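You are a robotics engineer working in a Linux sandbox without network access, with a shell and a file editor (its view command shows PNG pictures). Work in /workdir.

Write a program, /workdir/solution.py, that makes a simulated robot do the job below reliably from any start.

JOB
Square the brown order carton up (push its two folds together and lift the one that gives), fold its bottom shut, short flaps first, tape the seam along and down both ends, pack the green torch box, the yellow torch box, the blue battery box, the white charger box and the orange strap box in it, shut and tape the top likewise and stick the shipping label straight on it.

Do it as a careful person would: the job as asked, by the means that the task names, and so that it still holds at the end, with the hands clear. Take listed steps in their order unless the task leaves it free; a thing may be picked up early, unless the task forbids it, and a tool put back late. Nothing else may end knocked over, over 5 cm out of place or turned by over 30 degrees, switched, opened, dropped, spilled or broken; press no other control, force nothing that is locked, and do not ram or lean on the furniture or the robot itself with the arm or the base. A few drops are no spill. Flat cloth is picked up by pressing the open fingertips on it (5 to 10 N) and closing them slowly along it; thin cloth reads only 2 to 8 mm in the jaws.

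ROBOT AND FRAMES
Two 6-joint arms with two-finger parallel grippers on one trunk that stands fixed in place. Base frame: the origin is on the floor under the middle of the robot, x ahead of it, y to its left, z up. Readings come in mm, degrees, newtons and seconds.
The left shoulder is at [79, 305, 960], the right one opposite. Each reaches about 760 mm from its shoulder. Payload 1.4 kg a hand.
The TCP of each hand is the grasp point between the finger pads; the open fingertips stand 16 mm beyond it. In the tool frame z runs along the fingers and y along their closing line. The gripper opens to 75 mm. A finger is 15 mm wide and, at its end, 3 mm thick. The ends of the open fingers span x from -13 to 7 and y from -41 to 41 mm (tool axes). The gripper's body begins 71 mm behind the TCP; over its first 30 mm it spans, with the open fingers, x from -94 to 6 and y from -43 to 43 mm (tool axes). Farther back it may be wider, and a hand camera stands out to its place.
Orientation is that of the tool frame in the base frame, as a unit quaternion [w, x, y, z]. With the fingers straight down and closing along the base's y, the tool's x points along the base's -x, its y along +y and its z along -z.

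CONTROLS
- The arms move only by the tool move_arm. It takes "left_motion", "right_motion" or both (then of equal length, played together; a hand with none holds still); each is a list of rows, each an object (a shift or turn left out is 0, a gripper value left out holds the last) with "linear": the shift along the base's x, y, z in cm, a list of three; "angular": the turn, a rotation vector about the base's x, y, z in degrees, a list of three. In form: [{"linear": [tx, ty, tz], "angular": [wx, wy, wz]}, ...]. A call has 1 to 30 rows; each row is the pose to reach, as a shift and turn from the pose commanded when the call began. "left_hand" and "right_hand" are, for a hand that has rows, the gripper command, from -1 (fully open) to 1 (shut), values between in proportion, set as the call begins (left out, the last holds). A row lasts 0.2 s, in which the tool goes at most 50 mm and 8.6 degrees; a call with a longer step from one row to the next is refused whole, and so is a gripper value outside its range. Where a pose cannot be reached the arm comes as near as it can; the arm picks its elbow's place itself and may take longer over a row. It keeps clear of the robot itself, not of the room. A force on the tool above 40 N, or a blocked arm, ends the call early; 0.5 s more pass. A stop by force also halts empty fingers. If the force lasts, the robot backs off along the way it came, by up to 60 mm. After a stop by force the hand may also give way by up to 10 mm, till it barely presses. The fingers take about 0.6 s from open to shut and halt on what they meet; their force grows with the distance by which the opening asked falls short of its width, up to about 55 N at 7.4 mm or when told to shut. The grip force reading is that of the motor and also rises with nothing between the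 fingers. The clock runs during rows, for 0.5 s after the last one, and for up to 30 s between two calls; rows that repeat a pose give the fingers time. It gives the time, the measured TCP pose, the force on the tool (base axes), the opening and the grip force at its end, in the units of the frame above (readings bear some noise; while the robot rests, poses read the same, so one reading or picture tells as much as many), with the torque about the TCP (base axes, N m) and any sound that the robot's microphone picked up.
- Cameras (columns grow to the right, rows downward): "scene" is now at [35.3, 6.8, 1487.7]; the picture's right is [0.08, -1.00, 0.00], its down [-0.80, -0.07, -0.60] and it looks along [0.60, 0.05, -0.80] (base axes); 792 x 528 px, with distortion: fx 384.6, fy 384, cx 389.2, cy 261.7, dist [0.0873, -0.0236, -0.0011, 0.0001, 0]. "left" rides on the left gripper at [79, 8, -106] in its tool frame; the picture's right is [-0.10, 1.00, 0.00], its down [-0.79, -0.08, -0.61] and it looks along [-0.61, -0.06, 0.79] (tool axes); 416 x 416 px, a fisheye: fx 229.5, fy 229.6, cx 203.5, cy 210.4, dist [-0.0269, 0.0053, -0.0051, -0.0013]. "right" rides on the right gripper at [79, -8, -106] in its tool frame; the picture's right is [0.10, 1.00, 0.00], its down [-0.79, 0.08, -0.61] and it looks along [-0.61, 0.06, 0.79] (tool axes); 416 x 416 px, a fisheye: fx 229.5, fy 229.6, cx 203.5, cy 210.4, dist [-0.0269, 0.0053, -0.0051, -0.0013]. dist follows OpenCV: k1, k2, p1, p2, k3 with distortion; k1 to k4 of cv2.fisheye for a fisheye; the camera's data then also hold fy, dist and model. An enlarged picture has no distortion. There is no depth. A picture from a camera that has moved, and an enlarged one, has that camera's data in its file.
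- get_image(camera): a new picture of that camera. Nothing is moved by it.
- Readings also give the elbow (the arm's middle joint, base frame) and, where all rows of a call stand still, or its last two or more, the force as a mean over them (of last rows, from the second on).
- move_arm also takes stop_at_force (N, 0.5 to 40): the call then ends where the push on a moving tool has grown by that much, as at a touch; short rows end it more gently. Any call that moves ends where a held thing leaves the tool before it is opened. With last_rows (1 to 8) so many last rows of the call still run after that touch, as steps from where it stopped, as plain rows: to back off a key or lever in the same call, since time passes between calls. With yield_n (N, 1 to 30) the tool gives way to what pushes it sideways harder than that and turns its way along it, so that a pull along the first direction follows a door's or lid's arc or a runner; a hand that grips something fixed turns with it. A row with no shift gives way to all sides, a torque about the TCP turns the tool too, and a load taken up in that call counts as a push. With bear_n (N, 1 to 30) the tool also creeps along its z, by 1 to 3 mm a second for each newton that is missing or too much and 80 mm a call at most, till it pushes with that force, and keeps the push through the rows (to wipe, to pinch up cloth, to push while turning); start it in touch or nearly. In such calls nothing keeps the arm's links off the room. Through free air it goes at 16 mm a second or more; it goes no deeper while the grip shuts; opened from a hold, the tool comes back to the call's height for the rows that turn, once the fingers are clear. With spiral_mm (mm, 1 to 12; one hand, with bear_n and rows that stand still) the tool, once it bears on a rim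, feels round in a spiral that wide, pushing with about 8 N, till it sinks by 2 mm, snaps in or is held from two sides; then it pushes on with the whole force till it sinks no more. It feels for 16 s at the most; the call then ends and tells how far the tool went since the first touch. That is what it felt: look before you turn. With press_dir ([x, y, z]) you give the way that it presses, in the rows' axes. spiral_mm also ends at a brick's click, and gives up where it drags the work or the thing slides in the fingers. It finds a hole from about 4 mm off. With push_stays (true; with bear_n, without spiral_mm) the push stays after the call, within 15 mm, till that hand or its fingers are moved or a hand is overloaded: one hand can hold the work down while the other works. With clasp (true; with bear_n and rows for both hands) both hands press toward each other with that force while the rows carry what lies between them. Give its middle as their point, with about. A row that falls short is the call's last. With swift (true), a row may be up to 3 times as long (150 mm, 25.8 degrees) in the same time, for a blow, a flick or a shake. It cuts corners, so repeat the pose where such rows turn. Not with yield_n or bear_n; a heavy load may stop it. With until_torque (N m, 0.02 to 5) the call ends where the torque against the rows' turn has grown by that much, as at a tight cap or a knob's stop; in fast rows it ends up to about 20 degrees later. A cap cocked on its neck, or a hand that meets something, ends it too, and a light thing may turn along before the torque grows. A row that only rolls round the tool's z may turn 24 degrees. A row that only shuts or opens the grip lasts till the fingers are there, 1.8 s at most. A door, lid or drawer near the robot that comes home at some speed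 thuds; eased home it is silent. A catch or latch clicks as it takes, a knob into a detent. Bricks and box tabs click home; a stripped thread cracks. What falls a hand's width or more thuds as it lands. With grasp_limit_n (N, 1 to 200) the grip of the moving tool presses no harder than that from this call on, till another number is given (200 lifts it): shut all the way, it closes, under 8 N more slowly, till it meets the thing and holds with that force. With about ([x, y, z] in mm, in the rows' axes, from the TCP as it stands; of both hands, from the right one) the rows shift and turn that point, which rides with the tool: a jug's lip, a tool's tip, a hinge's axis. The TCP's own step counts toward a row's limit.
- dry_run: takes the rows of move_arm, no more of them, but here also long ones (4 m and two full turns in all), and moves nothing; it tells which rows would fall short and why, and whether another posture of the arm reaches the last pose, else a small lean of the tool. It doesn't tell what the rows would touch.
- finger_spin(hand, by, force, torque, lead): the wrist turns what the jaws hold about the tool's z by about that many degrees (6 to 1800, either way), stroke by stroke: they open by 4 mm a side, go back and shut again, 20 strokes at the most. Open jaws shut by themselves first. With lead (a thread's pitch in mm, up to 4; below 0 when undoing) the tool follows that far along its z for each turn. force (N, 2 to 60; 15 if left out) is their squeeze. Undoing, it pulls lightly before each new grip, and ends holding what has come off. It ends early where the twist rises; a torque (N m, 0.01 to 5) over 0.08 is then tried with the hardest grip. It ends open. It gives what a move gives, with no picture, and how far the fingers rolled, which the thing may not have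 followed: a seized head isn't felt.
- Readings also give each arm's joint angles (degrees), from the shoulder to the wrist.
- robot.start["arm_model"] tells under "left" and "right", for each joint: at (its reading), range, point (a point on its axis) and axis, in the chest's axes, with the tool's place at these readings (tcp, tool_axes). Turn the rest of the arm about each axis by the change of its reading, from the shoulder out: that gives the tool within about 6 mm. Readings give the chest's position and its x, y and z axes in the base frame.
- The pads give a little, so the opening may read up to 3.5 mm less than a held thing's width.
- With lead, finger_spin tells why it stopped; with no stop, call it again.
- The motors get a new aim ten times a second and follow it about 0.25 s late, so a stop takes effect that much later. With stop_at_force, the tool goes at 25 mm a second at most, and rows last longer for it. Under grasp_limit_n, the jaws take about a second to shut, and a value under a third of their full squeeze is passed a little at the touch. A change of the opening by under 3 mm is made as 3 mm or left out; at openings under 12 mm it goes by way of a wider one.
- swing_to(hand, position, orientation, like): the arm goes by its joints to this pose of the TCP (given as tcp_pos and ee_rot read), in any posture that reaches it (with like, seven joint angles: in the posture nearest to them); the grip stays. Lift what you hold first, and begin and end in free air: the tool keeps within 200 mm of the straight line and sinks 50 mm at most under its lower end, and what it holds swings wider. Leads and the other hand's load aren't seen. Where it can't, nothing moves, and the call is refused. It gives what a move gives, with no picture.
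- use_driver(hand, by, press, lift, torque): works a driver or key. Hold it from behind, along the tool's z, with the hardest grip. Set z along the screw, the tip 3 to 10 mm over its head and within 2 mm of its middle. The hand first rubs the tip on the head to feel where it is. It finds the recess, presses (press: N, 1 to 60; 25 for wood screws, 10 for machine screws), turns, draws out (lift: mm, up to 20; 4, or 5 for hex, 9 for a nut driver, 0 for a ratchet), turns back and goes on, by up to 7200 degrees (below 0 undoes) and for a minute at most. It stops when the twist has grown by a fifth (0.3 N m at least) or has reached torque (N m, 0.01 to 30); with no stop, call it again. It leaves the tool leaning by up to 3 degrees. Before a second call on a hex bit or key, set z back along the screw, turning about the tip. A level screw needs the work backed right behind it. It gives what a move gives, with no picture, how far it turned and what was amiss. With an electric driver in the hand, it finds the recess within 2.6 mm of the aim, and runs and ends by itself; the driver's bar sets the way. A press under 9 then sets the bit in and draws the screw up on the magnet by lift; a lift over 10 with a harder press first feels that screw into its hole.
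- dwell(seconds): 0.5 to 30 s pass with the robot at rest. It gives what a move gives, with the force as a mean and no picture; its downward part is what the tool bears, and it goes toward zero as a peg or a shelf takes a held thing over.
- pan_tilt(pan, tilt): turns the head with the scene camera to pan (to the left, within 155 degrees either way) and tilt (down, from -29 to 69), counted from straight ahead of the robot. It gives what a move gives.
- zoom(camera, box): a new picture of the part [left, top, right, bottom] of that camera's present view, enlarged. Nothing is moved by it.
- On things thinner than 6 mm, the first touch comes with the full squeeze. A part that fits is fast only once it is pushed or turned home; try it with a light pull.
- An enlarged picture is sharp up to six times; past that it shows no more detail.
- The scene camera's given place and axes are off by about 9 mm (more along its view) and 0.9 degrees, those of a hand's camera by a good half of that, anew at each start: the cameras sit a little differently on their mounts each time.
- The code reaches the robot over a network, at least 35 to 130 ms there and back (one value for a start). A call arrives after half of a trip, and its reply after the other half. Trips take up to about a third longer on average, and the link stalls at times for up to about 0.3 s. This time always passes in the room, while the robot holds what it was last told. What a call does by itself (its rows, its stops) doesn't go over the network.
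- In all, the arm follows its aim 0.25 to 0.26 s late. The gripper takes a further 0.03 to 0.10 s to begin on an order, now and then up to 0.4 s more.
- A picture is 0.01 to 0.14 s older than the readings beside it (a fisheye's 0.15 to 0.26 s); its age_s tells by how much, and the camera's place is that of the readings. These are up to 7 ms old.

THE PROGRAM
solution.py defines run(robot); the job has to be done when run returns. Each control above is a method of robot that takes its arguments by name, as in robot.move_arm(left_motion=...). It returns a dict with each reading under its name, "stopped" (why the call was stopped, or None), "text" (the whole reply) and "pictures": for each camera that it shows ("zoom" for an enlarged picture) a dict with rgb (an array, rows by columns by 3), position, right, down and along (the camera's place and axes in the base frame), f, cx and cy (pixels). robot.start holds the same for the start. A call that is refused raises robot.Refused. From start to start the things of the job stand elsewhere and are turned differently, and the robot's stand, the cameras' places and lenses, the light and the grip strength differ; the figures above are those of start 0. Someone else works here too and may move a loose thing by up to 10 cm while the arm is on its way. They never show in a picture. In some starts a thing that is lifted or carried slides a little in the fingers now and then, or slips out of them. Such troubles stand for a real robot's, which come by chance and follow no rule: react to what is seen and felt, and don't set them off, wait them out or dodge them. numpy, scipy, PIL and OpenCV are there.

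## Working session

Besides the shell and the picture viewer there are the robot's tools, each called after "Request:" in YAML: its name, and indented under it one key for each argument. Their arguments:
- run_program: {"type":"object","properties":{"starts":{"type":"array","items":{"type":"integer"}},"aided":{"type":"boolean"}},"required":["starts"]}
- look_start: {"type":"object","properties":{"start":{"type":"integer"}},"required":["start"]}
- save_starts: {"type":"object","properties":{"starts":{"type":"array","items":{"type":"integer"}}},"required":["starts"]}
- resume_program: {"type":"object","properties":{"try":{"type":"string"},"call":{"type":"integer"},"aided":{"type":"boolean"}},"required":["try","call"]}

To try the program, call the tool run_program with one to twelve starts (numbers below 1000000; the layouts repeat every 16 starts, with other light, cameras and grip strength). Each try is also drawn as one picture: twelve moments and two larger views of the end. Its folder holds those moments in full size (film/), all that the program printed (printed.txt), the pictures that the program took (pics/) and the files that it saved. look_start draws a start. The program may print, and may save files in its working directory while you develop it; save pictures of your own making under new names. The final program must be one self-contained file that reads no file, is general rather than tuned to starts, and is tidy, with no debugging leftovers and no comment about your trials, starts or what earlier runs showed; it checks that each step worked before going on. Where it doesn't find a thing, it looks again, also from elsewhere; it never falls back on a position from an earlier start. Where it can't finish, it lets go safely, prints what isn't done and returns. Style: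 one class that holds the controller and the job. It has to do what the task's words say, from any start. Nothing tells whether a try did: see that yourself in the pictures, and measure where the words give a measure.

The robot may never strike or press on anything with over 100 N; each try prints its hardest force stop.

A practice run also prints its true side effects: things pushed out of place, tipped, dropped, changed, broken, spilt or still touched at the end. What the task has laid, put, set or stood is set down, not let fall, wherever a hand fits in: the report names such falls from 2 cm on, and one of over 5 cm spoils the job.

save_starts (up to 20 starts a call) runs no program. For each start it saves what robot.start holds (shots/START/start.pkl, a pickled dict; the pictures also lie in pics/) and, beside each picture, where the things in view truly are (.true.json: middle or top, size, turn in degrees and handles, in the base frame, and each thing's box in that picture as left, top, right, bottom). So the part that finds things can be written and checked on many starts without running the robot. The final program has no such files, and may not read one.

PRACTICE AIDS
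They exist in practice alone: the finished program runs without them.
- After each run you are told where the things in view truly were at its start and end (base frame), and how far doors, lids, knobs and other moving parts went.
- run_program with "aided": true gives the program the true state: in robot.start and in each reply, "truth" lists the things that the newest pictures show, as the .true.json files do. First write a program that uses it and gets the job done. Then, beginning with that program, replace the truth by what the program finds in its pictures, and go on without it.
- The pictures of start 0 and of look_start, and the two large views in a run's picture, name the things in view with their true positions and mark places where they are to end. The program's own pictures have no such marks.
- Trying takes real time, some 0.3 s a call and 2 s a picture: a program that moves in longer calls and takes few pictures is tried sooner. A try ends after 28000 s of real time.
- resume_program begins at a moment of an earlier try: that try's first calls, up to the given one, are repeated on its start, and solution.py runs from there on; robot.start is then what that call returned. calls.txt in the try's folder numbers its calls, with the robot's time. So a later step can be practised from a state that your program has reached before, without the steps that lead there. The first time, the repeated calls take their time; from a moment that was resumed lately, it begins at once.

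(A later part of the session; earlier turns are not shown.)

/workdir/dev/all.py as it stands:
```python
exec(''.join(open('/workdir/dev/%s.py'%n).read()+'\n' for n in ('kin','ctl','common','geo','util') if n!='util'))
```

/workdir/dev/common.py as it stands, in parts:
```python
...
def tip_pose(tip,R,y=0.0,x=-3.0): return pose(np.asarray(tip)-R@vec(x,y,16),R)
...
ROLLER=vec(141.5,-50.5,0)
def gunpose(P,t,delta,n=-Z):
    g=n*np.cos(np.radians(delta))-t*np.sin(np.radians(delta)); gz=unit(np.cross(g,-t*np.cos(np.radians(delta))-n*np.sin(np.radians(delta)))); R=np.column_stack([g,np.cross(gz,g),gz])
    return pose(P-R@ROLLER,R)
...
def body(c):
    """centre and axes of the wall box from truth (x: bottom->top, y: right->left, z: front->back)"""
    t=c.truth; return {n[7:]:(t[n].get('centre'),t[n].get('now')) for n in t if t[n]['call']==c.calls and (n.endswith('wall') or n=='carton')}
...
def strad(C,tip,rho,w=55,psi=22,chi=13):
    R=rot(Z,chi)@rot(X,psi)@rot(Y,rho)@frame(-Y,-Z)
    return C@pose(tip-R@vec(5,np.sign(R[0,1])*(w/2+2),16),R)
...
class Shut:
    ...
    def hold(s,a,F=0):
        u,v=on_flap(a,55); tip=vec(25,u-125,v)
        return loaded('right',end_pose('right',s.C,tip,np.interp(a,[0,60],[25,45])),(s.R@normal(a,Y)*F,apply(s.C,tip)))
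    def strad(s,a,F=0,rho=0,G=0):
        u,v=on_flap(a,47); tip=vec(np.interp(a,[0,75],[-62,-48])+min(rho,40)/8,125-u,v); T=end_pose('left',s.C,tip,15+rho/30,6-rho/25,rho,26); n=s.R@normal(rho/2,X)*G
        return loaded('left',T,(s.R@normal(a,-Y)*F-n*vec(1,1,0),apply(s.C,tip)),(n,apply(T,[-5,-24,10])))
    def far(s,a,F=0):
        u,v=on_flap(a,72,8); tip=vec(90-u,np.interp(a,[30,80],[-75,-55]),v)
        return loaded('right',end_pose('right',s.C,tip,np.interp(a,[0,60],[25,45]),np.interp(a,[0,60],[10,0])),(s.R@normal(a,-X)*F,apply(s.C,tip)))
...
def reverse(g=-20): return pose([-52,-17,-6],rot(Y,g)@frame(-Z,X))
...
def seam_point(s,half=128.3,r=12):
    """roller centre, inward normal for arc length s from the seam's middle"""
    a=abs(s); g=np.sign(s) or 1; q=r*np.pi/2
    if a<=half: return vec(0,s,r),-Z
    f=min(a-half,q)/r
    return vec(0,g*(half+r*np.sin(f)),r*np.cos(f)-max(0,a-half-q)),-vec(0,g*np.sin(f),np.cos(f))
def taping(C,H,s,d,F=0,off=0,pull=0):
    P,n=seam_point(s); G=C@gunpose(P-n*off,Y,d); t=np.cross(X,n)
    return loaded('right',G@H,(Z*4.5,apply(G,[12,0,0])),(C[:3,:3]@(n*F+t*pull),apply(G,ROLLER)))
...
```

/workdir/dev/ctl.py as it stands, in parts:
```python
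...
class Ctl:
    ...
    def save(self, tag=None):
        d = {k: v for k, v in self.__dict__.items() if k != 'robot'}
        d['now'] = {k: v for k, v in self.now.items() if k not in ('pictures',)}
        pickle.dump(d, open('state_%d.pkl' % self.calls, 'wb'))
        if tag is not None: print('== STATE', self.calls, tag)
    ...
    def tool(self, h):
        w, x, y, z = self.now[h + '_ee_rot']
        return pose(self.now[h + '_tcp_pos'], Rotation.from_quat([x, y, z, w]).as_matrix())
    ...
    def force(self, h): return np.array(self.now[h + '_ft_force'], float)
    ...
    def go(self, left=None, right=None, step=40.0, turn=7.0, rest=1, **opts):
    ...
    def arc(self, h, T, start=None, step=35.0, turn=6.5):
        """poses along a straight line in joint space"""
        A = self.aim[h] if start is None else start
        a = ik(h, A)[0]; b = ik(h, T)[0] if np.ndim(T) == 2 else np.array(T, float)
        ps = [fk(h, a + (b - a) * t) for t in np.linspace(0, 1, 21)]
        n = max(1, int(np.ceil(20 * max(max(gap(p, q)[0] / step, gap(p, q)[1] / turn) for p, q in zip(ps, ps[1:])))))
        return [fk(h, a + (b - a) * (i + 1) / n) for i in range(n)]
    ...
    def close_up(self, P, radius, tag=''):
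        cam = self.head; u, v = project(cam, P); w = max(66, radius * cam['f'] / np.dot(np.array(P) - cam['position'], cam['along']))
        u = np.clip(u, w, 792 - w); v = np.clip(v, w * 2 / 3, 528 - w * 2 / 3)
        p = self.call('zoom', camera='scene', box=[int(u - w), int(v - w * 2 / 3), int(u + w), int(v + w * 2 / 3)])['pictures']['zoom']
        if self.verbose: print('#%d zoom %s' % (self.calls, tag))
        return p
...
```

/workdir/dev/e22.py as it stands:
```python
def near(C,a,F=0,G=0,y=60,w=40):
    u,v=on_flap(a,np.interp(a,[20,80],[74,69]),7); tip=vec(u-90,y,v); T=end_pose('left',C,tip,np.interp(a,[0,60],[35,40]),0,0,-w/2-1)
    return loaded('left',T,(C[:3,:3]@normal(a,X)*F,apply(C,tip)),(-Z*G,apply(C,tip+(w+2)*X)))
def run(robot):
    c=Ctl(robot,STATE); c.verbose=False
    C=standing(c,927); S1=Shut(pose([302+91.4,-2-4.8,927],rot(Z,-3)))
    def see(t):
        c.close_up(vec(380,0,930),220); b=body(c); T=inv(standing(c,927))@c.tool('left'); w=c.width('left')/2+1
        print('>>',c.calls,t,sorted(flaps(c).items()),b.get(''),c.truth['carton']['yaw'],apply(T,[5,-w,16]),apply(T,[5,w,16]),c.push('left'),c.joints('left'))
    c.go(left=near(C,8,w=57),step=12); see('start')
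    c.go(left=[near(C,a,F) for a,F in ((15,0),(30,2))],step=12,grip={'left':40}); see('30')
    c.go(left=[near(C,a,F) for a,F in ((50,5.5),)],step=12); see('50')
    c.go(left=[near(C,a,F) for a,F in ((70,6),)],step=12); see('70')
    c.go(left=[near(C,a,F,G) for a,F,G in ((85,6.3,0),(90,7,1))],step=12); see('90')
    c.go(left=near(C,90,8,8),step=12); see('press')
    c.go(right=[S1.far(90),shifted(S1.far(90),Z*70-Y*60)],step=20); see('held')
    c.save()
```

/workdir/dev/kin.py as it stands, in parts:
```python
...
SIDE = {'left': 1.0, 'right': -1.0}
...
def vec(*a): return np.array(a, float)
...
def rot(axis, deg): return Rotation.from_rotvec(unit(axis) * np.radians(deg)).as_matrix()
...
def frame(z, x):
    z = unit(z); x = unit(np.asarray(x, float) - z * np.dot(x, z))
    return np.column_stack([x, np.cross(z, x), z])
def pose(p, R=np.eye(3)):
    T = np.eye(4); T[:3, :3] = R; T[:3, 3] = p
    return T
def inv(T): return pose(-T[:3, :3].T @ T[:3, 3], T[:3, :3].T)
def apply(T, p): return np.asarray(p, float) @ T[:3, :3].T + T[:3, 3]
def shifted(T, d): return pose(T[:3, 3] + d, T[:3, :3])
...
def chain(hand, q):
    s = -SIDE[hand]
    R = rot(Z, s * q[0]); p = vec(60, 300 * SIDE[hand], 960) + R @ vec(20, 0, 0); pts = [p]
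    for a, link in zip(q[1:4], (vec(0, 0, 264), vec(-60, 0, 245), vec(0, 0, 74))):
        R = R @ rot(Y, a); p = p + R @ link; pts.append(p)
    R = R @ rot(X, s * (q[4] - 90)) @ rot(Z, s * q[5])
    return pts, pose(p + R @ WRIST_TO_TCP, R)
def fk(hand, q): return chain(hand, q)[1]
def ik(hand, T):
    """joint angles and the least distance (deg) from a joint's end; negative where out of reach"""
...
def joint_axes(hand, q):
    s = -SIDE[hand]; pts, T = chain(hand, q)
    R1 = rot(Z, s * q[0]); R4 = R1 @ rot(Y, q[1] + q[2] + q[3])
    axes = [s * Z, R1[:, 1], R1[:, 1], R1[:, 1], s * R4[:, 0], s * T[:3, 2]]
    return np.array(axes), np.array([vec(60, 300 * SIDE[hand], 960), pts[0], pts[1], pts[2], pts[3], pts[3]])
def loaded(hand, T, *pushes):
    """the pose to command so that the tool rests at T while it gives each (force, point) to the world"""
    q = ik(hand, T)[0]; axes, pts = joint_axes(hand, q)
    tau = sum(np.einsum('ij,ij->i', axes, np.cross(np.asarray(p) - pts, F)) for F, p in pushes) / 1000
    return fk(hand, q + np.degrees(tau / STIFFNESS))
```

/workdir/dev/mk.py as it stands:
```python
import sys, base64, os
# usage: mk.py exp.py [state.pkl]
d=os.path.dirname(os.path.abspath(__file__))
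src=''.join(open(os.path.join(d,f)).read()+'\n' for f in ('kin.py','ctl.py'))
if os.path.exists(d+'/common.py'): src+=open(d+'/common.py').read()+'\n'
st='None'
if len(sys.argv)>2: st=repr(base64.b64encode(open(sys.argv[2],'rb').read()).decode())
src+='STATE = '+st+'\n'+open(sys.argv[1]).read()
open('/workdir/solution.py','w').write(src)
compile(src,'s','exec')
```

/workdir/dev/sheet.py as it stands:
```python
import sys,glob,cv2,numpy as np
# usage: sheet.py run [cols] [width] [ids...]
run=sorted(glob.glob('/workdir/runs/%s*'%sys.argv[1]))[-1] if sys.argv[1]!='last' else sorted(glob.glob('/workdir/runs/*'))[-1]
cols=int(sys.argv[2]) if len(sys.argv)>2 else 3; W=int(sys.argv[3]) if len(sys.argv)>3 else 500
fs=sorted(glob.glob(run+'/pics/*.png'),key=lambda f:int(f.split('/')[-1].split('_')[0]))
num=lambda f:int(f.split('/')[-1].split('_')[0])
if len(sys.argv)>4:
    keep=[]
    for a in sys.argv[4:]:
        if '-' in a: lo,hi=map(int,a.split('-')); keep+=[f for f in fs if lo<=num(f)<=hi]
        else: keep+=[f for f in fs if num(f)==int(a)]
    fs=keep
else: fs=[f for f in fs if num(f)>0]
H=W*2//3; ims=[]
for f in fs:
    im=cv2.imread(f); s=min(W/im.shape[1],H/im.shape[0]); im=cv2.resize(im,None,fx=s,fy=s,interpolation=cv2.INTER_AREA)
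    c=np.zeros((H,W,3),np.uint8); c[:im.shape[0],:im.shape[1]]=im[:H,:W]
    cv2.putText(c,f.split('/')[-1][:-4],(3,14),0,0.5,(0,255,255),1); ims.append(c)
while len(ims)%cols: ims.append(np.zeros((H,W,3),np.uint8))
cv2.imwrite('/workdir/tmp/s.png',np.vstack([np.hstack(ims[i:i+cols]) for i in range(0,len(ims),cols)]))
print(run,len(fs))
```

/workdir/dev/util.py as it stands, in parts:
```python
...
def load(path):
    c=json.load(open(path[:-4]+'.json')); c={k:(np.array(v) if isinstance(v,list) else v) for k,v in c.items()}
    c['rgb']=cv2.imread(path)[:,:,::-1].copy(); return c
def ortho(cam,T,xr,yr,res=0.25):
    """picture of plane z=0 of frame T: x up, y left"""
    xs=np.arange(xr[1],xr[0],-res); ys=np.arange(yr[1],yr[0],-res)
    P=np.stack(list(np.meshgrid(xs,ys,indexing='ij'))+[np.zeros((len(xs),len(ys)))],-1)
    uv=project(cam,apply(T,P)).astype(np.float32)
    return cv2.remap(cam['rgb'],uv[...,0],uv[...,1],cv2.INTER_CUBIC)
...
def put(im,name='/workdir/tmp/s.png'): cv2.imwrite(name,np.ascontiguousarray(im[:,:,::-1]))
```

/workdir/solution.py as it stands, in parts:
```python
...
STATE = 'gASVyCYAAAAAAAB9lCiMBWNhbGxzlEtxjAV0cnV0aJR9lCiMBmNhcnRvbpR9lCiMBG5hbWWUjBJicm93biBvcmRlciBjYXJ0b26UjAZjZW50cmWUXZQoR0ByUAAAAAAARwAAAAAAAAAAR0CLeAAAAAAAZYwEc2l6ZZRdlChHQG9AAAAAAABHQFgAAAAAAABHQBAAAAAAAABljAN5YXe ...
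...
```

```bash
cd /workdir
cat >> dev/geo.py <<'E'
from scipy.spatial import cKDTree
def _gun():
    a=np.arange(0,6.28,0.15); P=[[35+r*np.cos(t),8.5+r*np.sin(t),z] for t in a for r,z in ((54,-27),(54,-12),(54,0),(54,12),(54,27),(30,29),(30,-29))]
    P+=[[x,y,z] for x in np.arange(-153,-20,7) for y in (-32,-17,-2) for z in (-14,0,14)]
    P+=[[141.5+12*np.cos(t),-50.5+12*np.sin(t),z] for t in a[::4] for z in (-27,-12,0,12,27)]
    P+=[[x,np.interp(x,[30,141],[-46,-62]),z] for x in np.arange(30,141,8) for z in (-27,0,27)]+[[x,np.interp(x,[80,128.5],[-10,-25]),z] for x in np.arange(80,130,8) for z in (-27,0,27)]
    return np.array(P)
GUN=_gun()
def capsules(h,T,w=10):
    """coarse arm: list of (name,a,b,r)"""
    q=ik(h,T)[0]; pts,_=chain(h,q); ax,_=joint_axes(h,q); s=-SIDE[h]
    R=rot(Z,s*q[0])@rot(Y,q[1]+q[2]); k=pts[1]+R@vec(-60,0,0)
    return [('upper',pts[0],pts[1],38),('elbow',pts[1],k,42),('fore',k,pts[2],38),('j4',pts[2]-ax[3]*15,pts[2]+ax[3]*15,36),('link',pts[2],pts[3],30),('j5',pts[3]-ax[4]*65*s,pts[3],33),
      ('motor',apply(T,[-44,0,-170]),apply(T,[-44,0,-95]),31),('rail',apply(T,[-20,-20,-80]),apply(T,[-20,20,-80]),27),('rail',apply(T,[-68,-20,-80]),apply(T,[-68,20,-80]),27),
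      ('finger',apply(T,[-60,0,-60]),apply(T,[-10,0,-5]),w/2+14),('finger',apply(T,[-10,0,-60]),apply(T,[0,0,8]),w/2+12),('cube',apply(T,[-90,0,-112]),apply(T,[-90,0,-113]),22),
      ('cam',apply(T,[85,8*SIDE[h],-118]),apply(T,[86,8*SIDE[h],-118]),24),('bracket',apply(T,[0,0,-118]),apply(T,[85,8*SIDE[h],-118]),10)]
def gun_caps(G):
    return [('handle',apply(G,[-140,-17,0]),apply(G,[-20,-17,0]),17),('roll',apply(G,[35,8.5,0]),apply(G,[36,8.5,0]),58),('nose',apply(G,[70,-30,0]),apply(G,[130,-45,0]),32)]
def beads(caps):
    P=[];R=[];N=[]
    for n,a,b,r in caps:
        k=max(2,int(np.linalg.norm(b-a)/18)+1); P.append(np.linspace(a,b,k)); R+=[r]*k; N+=[n]*k
    return np.vstack(P),np.array(R),N
def apart(A,B):
    d=np.linalg.norm(A[0][:,None]-B[0][None],axis=2)-A[1][:,None]-B[1][None]; i,j=np.unravel_index(d.argmin(),d.shape)
    return round(float(d[i,j])),A[2][i],B[2][j]
E
cat > tmp/a.py <<'E'
exec(open('/workdir/dev/all.py').read())
import itertools
def rights(C,H,dE):
    out=[]
    for s,d in ((118,dE-5),(140,dE),(185,dE),(185,dE-15)):
        P,n=seam_point(s); G=C@gunpose(P,Y,d); T=G@H; m=ik('right',taping(C,H,s,d,4))[1]
        out.append((capsules('right',T,24)+gun_caps(G),m))
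    return beads(sum((o[0] for o in out),[])),min(o[1] for o in out)
for z in (929,845):
 for xc in (390,455):
  for yaw,g in ((0,20),(10,8),(18,0)):
    C=pose([xc,0,z],rot(Z,yaw)); H=reverse(g); RB,m=rights(C,H,50)
    if m<2: print(z,xc,yaw,g,'right margin',m); continue
    res=[]
    for px,py in itertools.product((-70,-35,0,50),(-40,0,40,70)):
      for tilt,az in [(0,0)]+list(itertools.product((20,40),(-90,-45,0,45))):
        for roll in (-90,-45,0,45,90):
            zt=rot(Z,az)@rot(Y,-tilt)@-Z; R=frame(zt,rot(Z,roll-35)@-X); T=tip_pose(apply(C,[px,py,0]),R)
            mm=ik('left',loaded('left',T,(-Z*12,T[:3,3])))[1]
            if mm<4: continue
            res.append((apart(beads(capsules('left',T)),RB),px,py,tilt,az,roll,round(mm)))
    res.sort(key=lambda r:-r[0][0]); print(z,xc,yaw,g,round(m),res[:3])
E
time python3 tmp/a.py
```

```text
929 390 0 20 14 [((31, 'fore', 'fore'), -70, -40, 20, 0, 90, 10), ((25, 'fore', 'j5'), 0, 0, 40, 0, 45, 46), ((24, 'rail', 'cam'), -70, 0, 20, 0, 90, 13)]
929 390 10 8 22 [((4, 'upper', 'j5'), -35, 0, 40, 0, 45, 44), ((1, 'fore', 'fore'), -35, 40, 40, 0, 0, 47), ((0, 'fore', 'fore'), -35, -40, 40, 0, 90, 8)]
929 390 18 0 21 [((-17, 'fore', 'j5'), -70, 70, 20, 0, 45, 31), ((-18, 'fore', 'fore'), -70, 40, 40, 0, 0, 44), ((-19, 'fore', 'fore'), -70, 0, 40, 0, 90, 4)]
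929 455 0 20 right margin 0.003311792229510502
929 455 10 8 10 [((12, 'fore', 'j5'), -70, 0, 20, 0, 90, 20), ((12, 'fore', 'fore'), -70, 70, 40, 45, 90, 8), ((11, 'fore', 'fore'), -35, 0, 40, 0, 45, 45)]
929 455 18 0 21 [((-3, 'elbow', 'j5'), -35, -40, 40, 0, 90, 17), ((-5, 'fore', 'j5'), -35, 0, 40, 0, 45, 45), ((-7, 'fore', 'j5'), -70, 70, 20, 0, 0, 30)]
845 390 0 20 13 [((38, 'fore', 'fore'), 0, -40, 40, -45, 0, 60), ((34, 'upper', 'j5'), -35, -40, 20, 0, 90, 14), ((33, 'upper', 'j5'), -35, 0, 20, 0, 45, 44)]
845 390 10 8 24 [((8, 'fore', 'fore'), -70, -40, 40, -45, 45, 45), ((7, 'cam', 'cam'), -35, 0, 40, -45, 0, 47), ((6, 'upper', 'j5'), -35, 0, 40, 0, 45, 58)]
845 390 18 0 21 [((-10, 'fore', 'fore'), -70, 40, 40, 0, 45, 49), ((-11, 'upper', 'j5'), -70, 0, 40, -45, 45, 39), ((-12, 'fore', 'fore'), -70, 0, 40, -45, -45, 44)]
845 455 0 20 2 [((48, 'cube', 'roll'), -70, 0, 20, 45, 90, 17), ((45, 'fore', 'j5'), 0, -40, 40, -45, 0, 70), ((43, 'upper', 'j5'), -35, -40, 20, -45, 45, 44)]
845 455 10 8 20 [((32, 'fore', 'fore'), -35, -40, 40, -45, 0, 69), ((30, 'upper', 'j5'), 0, 0, 40, 0, 45, 62), ((26, 'upper', 'j5'), -70, -40, 20, 0, 90, 17)]
845 455 18 0 28 [((12, 'upper', 'j5'), -35, 0, 40, 0, 45, 62), ((11, 'upper', 'j5'), -70, -40, 40, -45, 0, 66), ((11, 'upper', 'j5'), -70, 70, 40, 45, 90, 6)]
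real	0m10.071s
user	0m10.160s
sys	0m0.032s
```

```bash
cd /workdir; ls shots/0 shots/0/pics; cat dev/util.py | head -60; python3 - <<'E'
import json,glob,numpy as np
for s in range(16):
    t={x['name']:x for x in json.load(open(glob.glob(f'/workdir/shots/{s}/pics/*scene.true.json')[0]))} if False else None
print(open(glob.glob('/workdir/shots/3/pics/*scene*true.json')[0]).read()[:2500])
E
```

```text
shots/0:
pics
start.pkl

shots/0/pics:
000_left.json
000_left.png
000_left.true.json
000_right.json
000_right.png
000_right.true.json
000_scene.json
000_scene.png
000_scene.true.json
import sys; sys.path.insert(0,'/workdir/dev')
from kin import *
import glob
def load(path):
    c=json.load(open(path[:-4]+'.json')); c={k:(np.array(v) if isinstance(v,list) else v) for k,v in c.items()}
    c['rgb']=cv2.imread(path)[:,:,::-1].copy(); return c
def ortho(cam,T,xr,yr,res=0.25):
    """picture of plane z=0 of frame T: x up, y left"""
    xs=np.arange(xr[1],xr[0],-res); ys=np.arange(yr[1],yr[0],-res)
    P=np.stack(list(np.meshgrid(xs,ys,indexing='ij'))+[np.zeros((len(xs),len(ys)))],-1)
    uv=project(cam,apply(T,P)).astype(np.float32)
    return cv2.remap(cam['rgb'],uv[...,0],uv[...,1],cv2.INTER_CUBIC)
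def grid(im,xr,yr,res,step=20):
    im=im.copy()
    for x in range(int(np.ceil(xr[0]/step))*step,int(xr[1]),step):
        v=int((xr[1]-x)/res); im[v:v+1,::3]=(0,255,0); cv2.putText(im,str(x),(0,v),0,0.4,(255,255,0))
    for y in range(int(np.ceil(yr[0]/step))*step,int(yr[1]),step):
        u=int((yr[1]-y)/res); im[::3,u:u+1]=(0,255,0); cv2.putText(im,str(y),(u,10),0,0.4,(255,255,0))
    return im
def put(im,name='/workdir/tmp/s.png'): cv2.imwrite(name,np.ascontiguousarray(im[:,:,::-1]))
{"time_s": 0.0, "things": [{"name": "green torch box", "centre": [641.0, 411.0, 776.0], "size": [172.0, 56.0, 56.0], "yaw": -104.0, "tilt": 0, "foot_top_z": [748.0, 804.0], "box": [251, 248, 314, 288]}, {"name": "brown order carton inside", "top": [487.0, 130.0, 833.0], "size": [238.0, 168.0], "yaw": -90.0}, {"name": "yellow torch box", "centre": [554.0, 433.0, 776.0], "size": [172.0, 56.0, 56.0], "yaw": -104.0, "tilt": 0, "foot_top_z": [748.0, 804.0], "box": [230, 269, 298, 312]}, {"name": "blue battery box", "centre": [489.0, 503.0, 759.0], "size": [72.0, 40.0, 22.0], "yaw": -104.0, "tilt": 0, "foot_top_z": [748.0, 770.0], "box": [215, 298, 250, 321]}, {"name": "white charger box", "centre": [464.0, 402.0, 765.0], "size": [70.0, 40.0, 34.0], "yaw": -104.0, "tilt": 0, "foot_top_z": [748.0, 782.0], "box": [246, 306, 281, 333]}, {"name": "orange strap box", "centre": [409.0, 469.0, 760.0], "size": [66.0, 36.0, 24.0], "yaw": -104.0, "tilt": 0, "foot_top_z": [748.0, 772.0], "box": [212, 325, 247, 349]}, {"name": "shipping label", "centre": [625.0, -410.0, 823.0], "size": [76.0, 114.0, 0.0], "yaw": -90.0, "tilt": 0, "foot_top_z": [822.0, 824.0], "box": [550, 272, 592, 308]}, {"name": "brown order carton back bottom flap", "centre": [436.0, -50.0, 752.0], "handles": [[398.0, -91.0, 752.0]],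 "moves": "turns", "axis": [0.0, -1.0, 0.0], "pivot": [481.0, -50.0, 752.0], "now": 0.0, "shut_open": [90.0, 0.0], "box": [390, 336, 480, 374]}, {"name": "brown order carton right bottom flap", "centre": [440.0, -85.0, 745.0], "handles": [[402.0, -56.0, 744.0]], "moves": "turns", "axis": [0.0, 1.0, -0.03], "pivot": [485.0, -85.0, 745.0], "now": -0.0, "shut_open": [90.0, 0.0]}, {"name": "brown order carton front bottom flap", "centre": [436.0, 130.0, 742.0], "handles": [[398.0, 171.0, 742.0]], "moves": "turns", "axis": [0.0, 1.0, 0.0], "pivot": [481.0, 130.0, 742.0], "now": 0.0, "shut_open": [90.0, 0.0], "box": [311, 352, 406, 366]}, {"name": "brown order carton left bottom flap", "centre": [440.0, 165.0, 749.0], "handles": [[402.0, 136.0, 750.0]], "moves": "turns", "axis": [0.0, -1.0, 0.03], "pivot": [485.0, 165.0, 749.0], "now": 0.0, "shut_open": [90.0, 0.0], "box": [311, 321, 375, 359]}, {"name": "brown order carton back wall", "centre": [529.0, -50.0, 752.0], "moves": "turns", "axis": [-1.0, 0.0, 0.0], "pivot": [529.0, -175.0, 750.0], "now": 178.0, "shut_open": [90.0, 0.0], "box": [388, 299, 479, 340]}, {"name": "brown order carton left wall", "centre": [529.0, 165.0, 749.
```

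```bash
cd /workdir; cat > tmp/a.py <<'E'
import sys; sys.path.insert(0,'/workdir/dev')
from util import *
ims=[]
for s in range(16):
    cam=load(f'shots/{s}/pics/000_scene.png'); xr=(100,900); yr=(-600,650); res=2.5
    im=ortho(cam,pose([0,0,740]),xr,yr,res).copy()
    for x in range(200,900,100): v=int((xr[1]-x)/res); im[v,::4]=(0,255,0); cv2.putText(im,str(x),(0,v),0,0.4,(255,255,0))
    for y in (-300,-150,0,150,300): u=int((yr[1]-y)/res); im[::4,u]=(0,255,0)
    cv2.putText(im,'S%d'%s,(440,25),0,0.7,(255,0,0),2); ims.append(im)
put(np.vstack([np.hstack(ims[i:i+4]) for i in range(0,16,4)]))
E
python3 tmp/a.py
```

```text
(no output)
```

View /workdir/tmp/s.png

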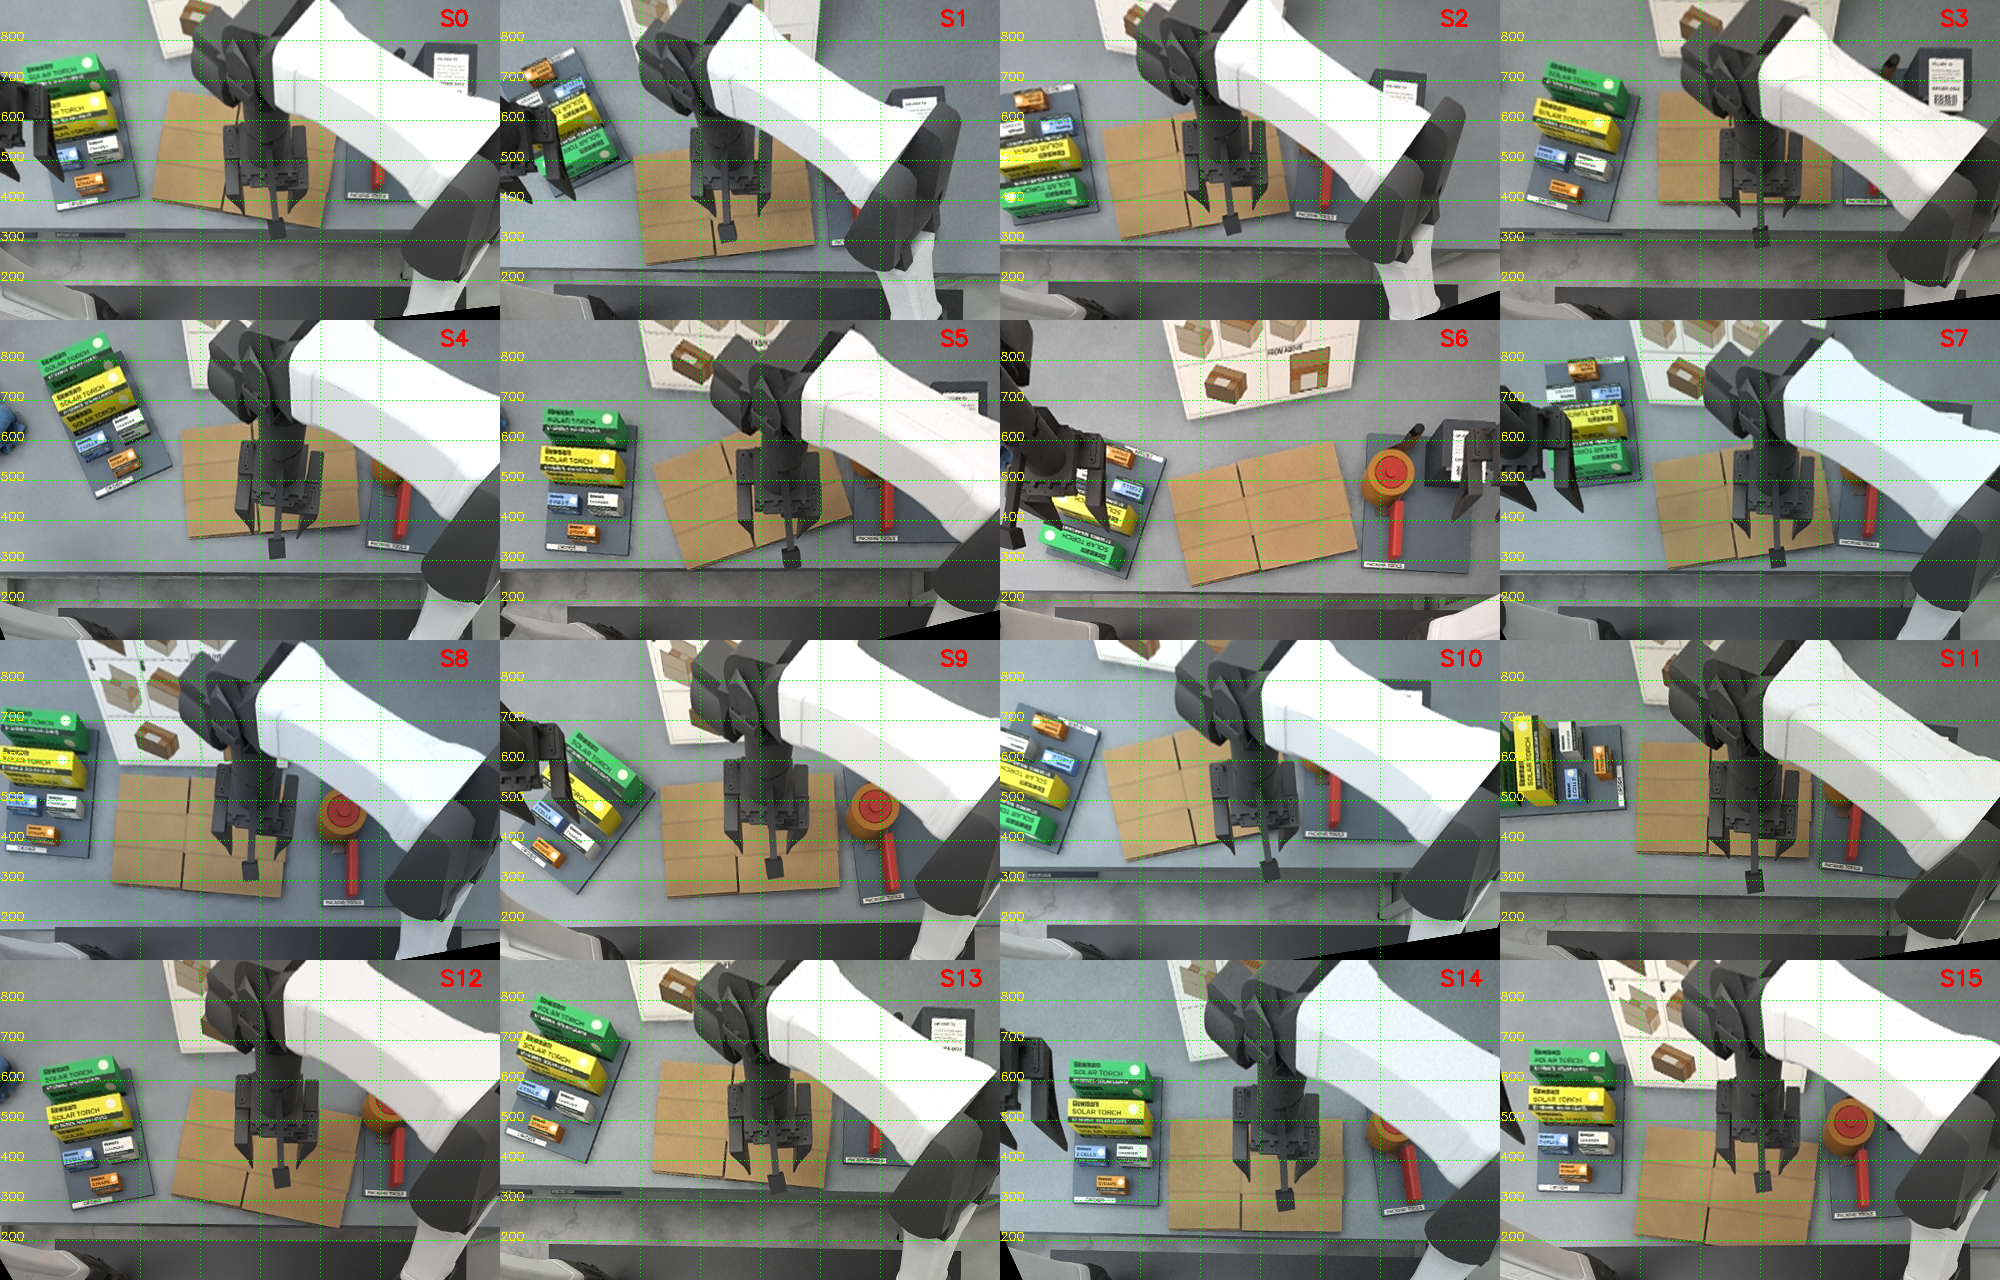

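```bash
cd /workdir; cat > tmp/opt.py <<'E'
exec(open('/workdir/dev/all.py').read())
import sys
from scipy.optimize import differential_evolution
def gp(C,s,d,yo,ti):
    P,n=seam_point(s); return C@pose(P,rot(Z,yo)@rot(Y,ti))@gunpose(vec(0,0,0),Y,d),n
def arm(C,H,s,d,F,yo=0,ti=0):
    G,n=gp(C,s,d,yo,ti); return G,ik('right',loaded('right',G@H,(Z*4.5,apply(G,[12,0,0])),(C[:3,:3]@n*F,apply(G,ROLLER))))
def score(v,z,yc,show=False):
    xc,yaw,g,d0,dE,yo,ti,px,py,tilt,az,roll,ti0=v
    C=pose([xc,yc,z],rot(Z,yaw)); H=reverse(g); caps=[]; ms=[]
    for s,d,F in ((-195,d0,0),(-195,d0,5)): ms.append(arm(C,H,s,d,F,0,ti0)[1][1])
    for s,d,F in ((118,dE-5,6),(185,dE,4.5)):
        G,(q,m)=arm(C,H,s,d,F,yo,ti); ms.append(m); caps+=capsules('right',G@H,24)+gun_caps(G)
    R=frame(rot(Z,az)@rot(Y,-tilt)@-Z,rot(Z,roll-35)@-X); T=tip_pose(apply(C,[px,py,0]),R)
    ms.append(ik('left',loaded('left',T,(-Z*12,T[:3,3])))[1])
    L=beads(capsules('left',T)); cl=apart(L,beads(caps))
    if show: print(z,yc,v,cl,np.round(ms))
    return -min(cl[0],80)+8*sum(max(0,5-m) for m in ms)
for z,yc in ((929,50),(929,0),(845,50)):
    r=differential_evolution(score,[(420,470),(-10,20),(0,30),(-15,3),(47,75),(-6,6),(-8,8),(-70,70),(-100,80),(0,50),(-90,45),(-100,100),(-8,8)],args=(z,yc),popsize=6,maxiter=50,seed=1,polish=False)
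    score(r.x,z,yc,True); sys.stdout.flush()
E
time python3 tmp/opt.py
```

```text
929 50 [467.5  16.8  24.7   0.9  74.1   1.2   3.8 -69.2 -19.9  32.5  -1.   82.5   6.5] (60, 'upper', 'j4') [ 7.  6. 19.  5. 29.]
929 0 [468.1  10.3  22.  -10.   72.5  -1.4  -7.2 -58.7 -55.2  45.5 -46.3  33.4   7.6] (63, 'cam', 'fore') [11. 10. 27.  8. 66.]
845 50 [462.   11.6  11.6  -5.7  51.5   5.1   1.4 -48.6   0.8  28.4 -22.5  24.    8. ] (46, 'upper', 'j5') [13. 12. 26.  6. 60.]
real	0m41.644s
user	0m40.555s
sys	0m1.236s
```

```bash
cd /workdir; cat > tmp/a.py <<'E'
exec(open('/workdir/dev/all.py').read())
exec(open('/workdir/dev/e22.py').read())
for z in (927,843):
  for xc,yc,yaw in ((440,-30,0),(440,-30,12),(440,50,0),(440,50,12),(465,50,12),(465,-30,12),(465,50,17)):
    C=pose([xc,yc,z],rot(Z,yaw)); S=Shut(C); m=lambda h,L: round(min(ik(h,T)[1] for T in L))
    print(z,xc,yc,yaw,'hold',m('right',[S.hold(a,F) for a,F in ((-20,0),(0,0),(25,2),(50,4),(75,5),(97,5.5))]),
      'strad',m('left',[S.strad(a,F) for a,F in ((-20,0),(0,0),(25,2),(50,4),(75,5),(94,6))]),'roll',m('left',[S.strad(96,6,rho,G) for rho,G in ((30,1),(50,3),(65,4),(80,4.5),(100,4.5))]),
      'far',[round(ik('right',S.far(a,F))[1]) for a,F in ((-20,0),(0,0),(25,2.5),(45,4.3),(70,4.3),(90,13))],'near',m('left',[near(C,a,F,G) for a,F,G in ((8,0,0),(30,2,0),(70,6,0),(90,8,8))]), ik('right',S.far(-20))[0])
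E
python3 tmp/a.py
```

```text
927 440 -30 0 hold 24 strad 17 roll 28 far [28, 28, 25, 19, 23, 30] near 40 [  6.3  40.1  60.3  48.6  29.6 -55.3]
927 440 -30 12 hold -1 strad 25 roll 33 far [0, -2, -14, -8, 4, 13] near 52 [  8.5  65.2  13.8  87.4  25.8 -74.9]
927 440 50 0 hold 29 strad 8 roll 21 far [30, 34, 36, 27, 29, 34] near 30 [ 15.5  40.9  61.   35.3  35.1 -41.5]
927 440 50 12 hold 24 strad 16 roll 29 far [0, 1, -1, -7, 7, 17] near 43 [ 16.9  65.9  13.8  71.5  28.8 -57.9]
927 465 50 12 hold 15 strad 17 roll 28 far [0, 0, -1, -7, -6, 7] near 42 [ 16.1  66.9  13.8  71.7  28.5 -59.2]
927 465 -30 12 hold -8 strad 29 roll 36 far [0, -1, -13, -17, -7, 6] near 50 [  8.1  66.3  13.8  87.1  25.7 -75.8]
927 465 50 17 hold -10 strad 23 roll 32 far [0, 0, -6, -12, -10, -7] near 47 [ 16.9  67.6  13.8  78.4  26.8 -67.6]
843 440 -30 0 hold 24 strad 17 roll 28 far [28, 28, 34, 37, 41, 47] near 41 [  6.3  42.2  75.9  30.8  29.6 -55.3]
843 440 -30 12 hold 17 strad 14 roll 28 far [5, 20, 16, 15, 23, 31] near 52 [  8.5  64.1  33.7  68.6  25.8 -74.9]
843 440 50 0 hold 29 strad 8 roll 21 far [33, 34, 38, 44, 47, 51] near 36 [ 15.5  43.6  75.8  17.9  35.1 -41.5]
843 440 50 12 hold 24 strad 16 roll 26 far [7, 22, 21, 23, 28, 35] near 43 [ 16.9  63.4  36.7  51.1  28.8 -57.9]
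843 465 50 12 hold 24 strad 17 roll 28 far [0, 5, 4, 8, 17, 28] near 42 [ 16.1  75.3  13.8  63.3  28.5 -59.2]
843 465 -30 12 hold 12 strad 19 roll 34 far [0, 3, 6, 7, 17, 25] near 50 [  8.1  74.6  13.8  78.8  25.7 -75.8]
843 465 50 17 hold 19 strad 15 roll 26 far [0, 0, 0, -3, 3, 14] near 47 [ 16.9  75.6  13.8  70.4  26.8 -67.6]
```

```bash
cd /workdir; cat > tmp/a.py <<'E'
exec(open('/workdir/dev/all.py').read())
import itertools
H=reverse(8); C=pose([384.5+6,-4.5,929],rot(Z,-3))
def on(y,z,d,F,yo=0,ti=0):
    G=C@pose([0,y,z],rot(Z,yo)@rot(Y,ti))@gunpose(vec(0,0,0),Y,d)
    return G,loaded('right',G@H,(Z*4.5,apply(G,[12,0,0])),(C[:3,:3]@vec(*F),apply(G,ROLLER)))
for yo,ti,d in ((0,0,48),(8,0,50),(12,0,50),(12,0,60),(16,0,60),(0,10,50),(0,-10,50),(6,8,55)):
    ps=[on(115,12,d,(0,0,-5),yo,ti),on(140,-45,d,(0,-4.5,0),yo,ti)]
    RB=beads(sum((capsules('right',G@H,24)+gun_caps(G) for G,T in ps),[]))
    res=[]
    for px,py in itertools.product((-70,-35),(-60,-20,20)):
      for tilt,az in list(itertools.product((20,40),(-45,-20,0))):
        for roll in (0,45,90):
            zt=rot(Z,az)@rot(Y,-tilt)@-Z; R=frame(zt,rot(Z,roll-35)@-X); T=tip_pose(apply(C,[px,py,0]),R)
            mm=ik('left',loaded('left',T,(-Z*12,T[:3,3])))[1]
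            if mm>4: res.append((apart(beads(capsules('left',T)),RB),px,py,tilt,az,roll,ik('left',T)[0].round()))
    res.sort(key=lambda r:-r[0][0]); print(yo,ti,d,[round(ik('right',T)[1]) for G,T in ps],ik('right',ps[1][1])[0],res[0])
E
python3 tmp/a.py
```

```text
0 0 48 [5, 0] [ 71.7  79.8  14.4 -19.  161.8 -69.3] ((30, 'fore', 'fore'), -70, -60, 20, -45, 90, array([ 50.,  17.,  97.,  46.,  92., 104.]))
8 0 50 [21, 12] [ 73.   65.2  43.8 -29.9 156.  -67. ] ((25, 'fore', 'fore'), -70, -60, 20, -45, 90, array([ 50.,  17.,  97.,  46.,  92., 104.]))
12 0 50 [29, 22] [ 73.5  59.7  54.2 -33.9 152.8 -65.7] ((25, 'fore', 'fore'), -70, -20, 20, 0, 90, array([ 53.,  16.,  95.,  56., 106., 108.]))
12 0 60 [19, 8] [ 74.5  70.5  38.2 -27.2 153.6 -73.3] ((35, 'cam', 'elbow'), -70, -20, 20, -20, 90, array([ 50.,  12., 101.,  49., 100., 104.]))
16 0 60 [29, 19] [ 75.1  64.1  51.  -32.9 150.5 -72.3] ((30, 'fore', 'j5'), -35, -20, 40, -45, 0, array([ 47.,   9., 111.,  20.,  91.,  14.]))
0 10 50 [0, 0] [ 69.1  74.1  14.4  14.5 161.3 -44.1] ((17, 'fore', 'fore'), -35, -20, 20, -45, 0, array([47., 26., 81., 53., 91., 12.]))
0 -10 50 [4, 0] [ 74.2  87.   14.4 -53.2 156.9 -96.4] ((31, 'upper', 'j5'), -70, -20, 20, 0, 90, array([ 53.,  16.,  95.,  56., 106., 108.]))
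6 8 55 [0, 0] [ 71.2  76.3  14.4   7.  157.3 -54. ] ((27, 'fore', 'fore'), -35, -20, 20, -20, 90, array([ 46.,  17.,  95.,  50.,  99., 100.]))
```

```bash
cd /workdir; cat > dev/e27.py <<'E'
H=reverse(8); C=pose([384.5+4,-4.5,929],rot(Z,-3))
def gun_at(y,z,d,yo=0): return C@pose([0,y,z],rot(Z,yo))@gunpose(vec(0,0,0),Y,d)
def on(y,z,d,F=(0,0,0),yo=10):
    G=gun_at(y,z,d,yo)
    return loaded('right',G@H,(Z*4.5,apply(G,[12,0,0])),(C[:3,:3]@vec(*F),apply(G,ROLLER)))
PIN=tip_pose(apply(C,[-35,-20,0]),frame(rot(Z,-45)@rot(Y,-40)@-Z,rot(Z,-35)@-X))
UP=[[-25,-30,80,30,90,0],[-25,-25,45,30,90,0],[47,-25,45,30,90,10],[47,-10,85,30,90,14]]
def run(robot):
    c=Ctl(robot,STATE); c.verbose=False
    def see(t,P=None,r=300):
        G=c.tool('right')@inv(H); Q=apply(G,ROLLER); c.close_up(vec(340,80,980) if P is None else P,r); b=body(c)
        print('>>',c.calls,t,'roller',apply(inv(C),Q),b.get(''),b.get('left wall'),c.force('right'),c.force('left'))
    c.go(left=c.arc('left',UP[0])); c.go(left=c.arc('left',UP[1]))
    c.go(right=on(112,12,50,(0,0,-5)),step=10,turn=4); see('lean')
    for q in UP[2:]: c.go(left=c.arc('left',q))
    see('above'); c.go(left=c.arc('left',shifted(PIN,Z*25)),grip={'left':0}); c.go(left=[PIN,loaded('left',PIN,(-Z*13,apply(PIN,[0,0,16])))],step=8); see('pinned')
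    c.go(right=[on(128,12,52,(0,0,-3)),on(137,8,52,(0,-1,-1)),on(140,-5,52,(0,-2,0))],step=8); see('edge')
    c.go(right=[on(140,-10,52,(0,-5,0))],step=8); see('-10')
    for z in (-25,-40,-55,-70): c.go(right=[on(140,z,52,(0,-5,0))],step=8); see(z)
    c.save()
E
cat > tmp/a.py <<'E'
exec(open('/workdir/dev/all.py').read()); exec(open('/workdir/dev/e27.py').read())
import pickle; st=pickle.load(open('/workdir/runs/058_start9/state_140.pkl','rb')); q=ik('left',st['aim']['left'])[0]
for i,q2 in enumerate(UP+[ik('left',PIN)[0]]):
    G=gun_at(112,12,30,0) if i<2 else gun_at(112,12,50,10); RB=beads(capsules('right',G@H,24)+gun_caps(G))
    print(min(apart(beads(capsules('left',fk('left',q+(np.array(q2)-q)*t))),RB) for t in np.linspace(0,1,9)),fk('left',q2)[:3,3]); q=np.array(q2,float)
print([round(ik('right',on(140,z,52,(0,-5,0)))[1]) for z in (-10,-40,-70)])
E
python3 tmp/a.py; python3 dev/mk.py dev/e27.py runs/058_start9/state_140.pkl
```

```text
(120, 'upper', 'motor') [ 315.   418.9 1390.5]
(116, 'elbow', 'j5') [ 194.3  362.6 1570.8]
(48, 'elbow', 'j5') [ 155.2  186.7 1571.3]
(27, 'cam', 'fore') [ 336.2  -11.8 1237.9]
(5, 'fore', 'j5') [343.2 -14.3 939.4]
[10, 14, 17]
```

```bash
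cd /workdir; sed -i 's/yo=10)/yo=14)/; s/,52,/,58,/g; s/on(112,12,50/on(112,12,58/; s/^PIN=.*/PIN=tip_pose(apply(C,[-65,-30,0]),frame(rot(Z,-20)@rot(Y,-20)@-Z,rot(Z,55)@-X))/; s/\[47,-25,45,30,90,10\],\[47,-10,85,30,90,14\]/[52,-25,45,30,90,100],[52,-5,80,55,100,104]/' dev/e27.py; sed -i 's/gun_at(112,12,50,10)/gun_at(112,12,58,14)/; s/z,52,/z,58,/' tmp/a.py; python3 tmp/a.py; python3 dev/mk.py dev/e27.py runs/058_start9/state_140.pkl
```

```text
(120, 'upper', 'motor') [ 315.   418.9 1390.5]
(116, 'elbow', 'j5') [ 194.3  362.6 1570.8]
(55, 'elbow', 'j5') [  96.7  182.7 1610.3]
(47, 'cam', 'elbow') [ 303.8  -33.4 1194.9]
(19, 'cam', 'elbow') [315.2 -31.7 943.8]
[13, 16, 18]
```

Request:
resume_program:
  try: "058_start9"
  call: 140
  aided: true

```text
start 9: the program crashed; ended at 242 s after 7 calls; force stops 0; side effects: od gun is still touched; picture: runs/061_start9/film.png
truly, at the start (base frame, mm): brown order carton middle [399.0, 126.0, 742.0], turned -87.0 degrees; green torch box middle [551.0, 375.0, 776.0], turned -128.0 degrees; brown order carton inside top [357.0, 124.0, 833.0], turned -87.0 degrees; yellow torch box middle [480.0, 431.0, 776.0], turned -128.0 degrees; blue battery box middle [450.0, 521.0, 759.0], turned -128.0 degrees; white charger box middle [385.0, 440.0, 765.0], turned -128.0 degrees; orange strap box middle [363.0, 524.0, 760.0], turned -128.0 degrees; shipping label middle [488.0, -412.0, 823.0], turned -83.0 degrees; brown order carton back bottom flap middle [314.0, -58.0, 752.0], turned to 0.0 degrees (shut 90.0, open 0.0); brown order carton front bottom flap middle [305.0, 122.0, 742.0], turned to 0.0 degrees (shut 90.0, open 0.0); brown order carton back wall middle [407.0, -54.0, 752.0],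 turned to 178.0 degrees (shut 90.0, open 0.0); brown order carton left bottom flap middle [308.0, 157.0, 749.0], turned to 0.0 degrees (shut 90.0, open 0.0); order board middle [457.0, 449.0, 744.0], turned -128.0 degrees; brown order carton left wall middle [397.0, 161.0, 749.0], turned to 2.0 degrees (shut 90.0, open 0.0); brown order carton back top flap middle [501.0, -49.0, 752.0], turned to 0.0 degrees (shut 90.0, open 0.0); brown order carton left top flap middle [487.0, 165.0, 749.0], turned to 0.0 degrees (shut 90.0, open 0.0)
truly, at the end (base frame, mm): brown order carton middle [291.0, 0.0, 879.0], turned -93.0 degrees; green torch box middle [551.0, 375.0, 776.0], turned -128.0 degrees; brown order carton inside top [383.0, -5.0, 921.0], turned -93.0 degrees; yellow torch box middle [480.0, 431.0, 776.0], turned -128.0 degrees; blue battery box middle [450.0, 521.0, 759.0], turned -128.0 degrees; white charger box middle [385.0, 440.0, 765.0], turned -128.0 degrees; orange strap box middle [363.0, 524.0, 760.0], turned -128.0 degrees; shipping label middle [488.0, -412.0, 823.0], turned -83.0 degrees; red tape gun middle [378.0, 198.0, 1060.0], turned -78.0 degrees; brown order carton left bottom flap middle [389.0, 79.0, 923.0], turned to 89.9 degrees (shut 90.0, open 0.0); brown order carton left wall middle [390.0, 125.0, 879.0], turned to 91.8 degrees (shut 90.0, open 0.0); brown order carton front bottom flap middle [337.0, -2.0, 927.0], turned to 90.2 degrees (shut 90.0, open 0.0); brown order carton back bottom flap middle [429.0, -1.0, 926.0], turned to 90.1 degrees (shut 90.0, open 0.0); brown order carton left top flap middle [390.0, 125.0, 789.0], turned to -0.0 degrees (shut 90.0, open 0.0); brown order carton back wall middle [475.0, -4.0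, 878.0], turned to 88.2 degrees (shut 90.0, open 0.0); brown order carton right bottom flap middle [377.0, -83.0, 923.0], turned to 89.9 degrees (shut 90.0, open 0.0)
truly, parts that move: brown order carton back bottom flap turns from 90 (shut) to 0 (open) degrees: 0 at the start, 0 to 90.3 on the way, 90.1 at the end; brown order carton front bottom flap turns from 90 (shut) to 0 (open) degrees: 0 at the start, 0 to 90.3 on the way, 90.2 at the end; brown order carton back wall turns from 90 (shut) to 0 (open) degrees: 178 at the start, 88.2 to 178 on the way, 88.2 at the end; brown order carton left bottom flap turns from 90 (shut) to 0 (open) degrees: 0 at the start, 0 to 90 on the way, 89.9 at the end; brown order carton left wall turns from 90 (shut) to 0 (open) degrees: 2 at the start, 2 to 91.8 on the way, 91.8 at the end; brown order carton back top flap turns from 90 (shut) to 0 (open) degrees: 0 at the start, 0 to 0 on the way, 0 at the end; brown order carton left top flap turns from 90 (shut) to 0 (open) degrees: 0 at the start, 0 to 0 on the way, -0 at the end; brown order carton front top flap turns from 90 (shut) to 0 (open) degrees: 5.2 at the start, 5.1 to 5.5 on the way, 5.5 at the end
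   margin left -62.0
>> 144 lean roller [  1.7 115.3  13.3] ([291.0, 0.0, 879.0], None) ([390.0, 125.0, 878.0], 91.8) [0.3 0.8 1. ] [ 0.3 -0.6  0. ]
   margin left -57.789473684201454
   ! ['left hand out of reach, approached as far as the arm can: row 8 (row 8: joint 6 at its end (1 is at the shoulder); short by 18.0 mm and 6.0 degrees)']
stopped at call 147
```

```bash
cd /workdir; python3 dev/sheet.py last 4 480
```

```text
/workdir/runs/061_start9 2
```

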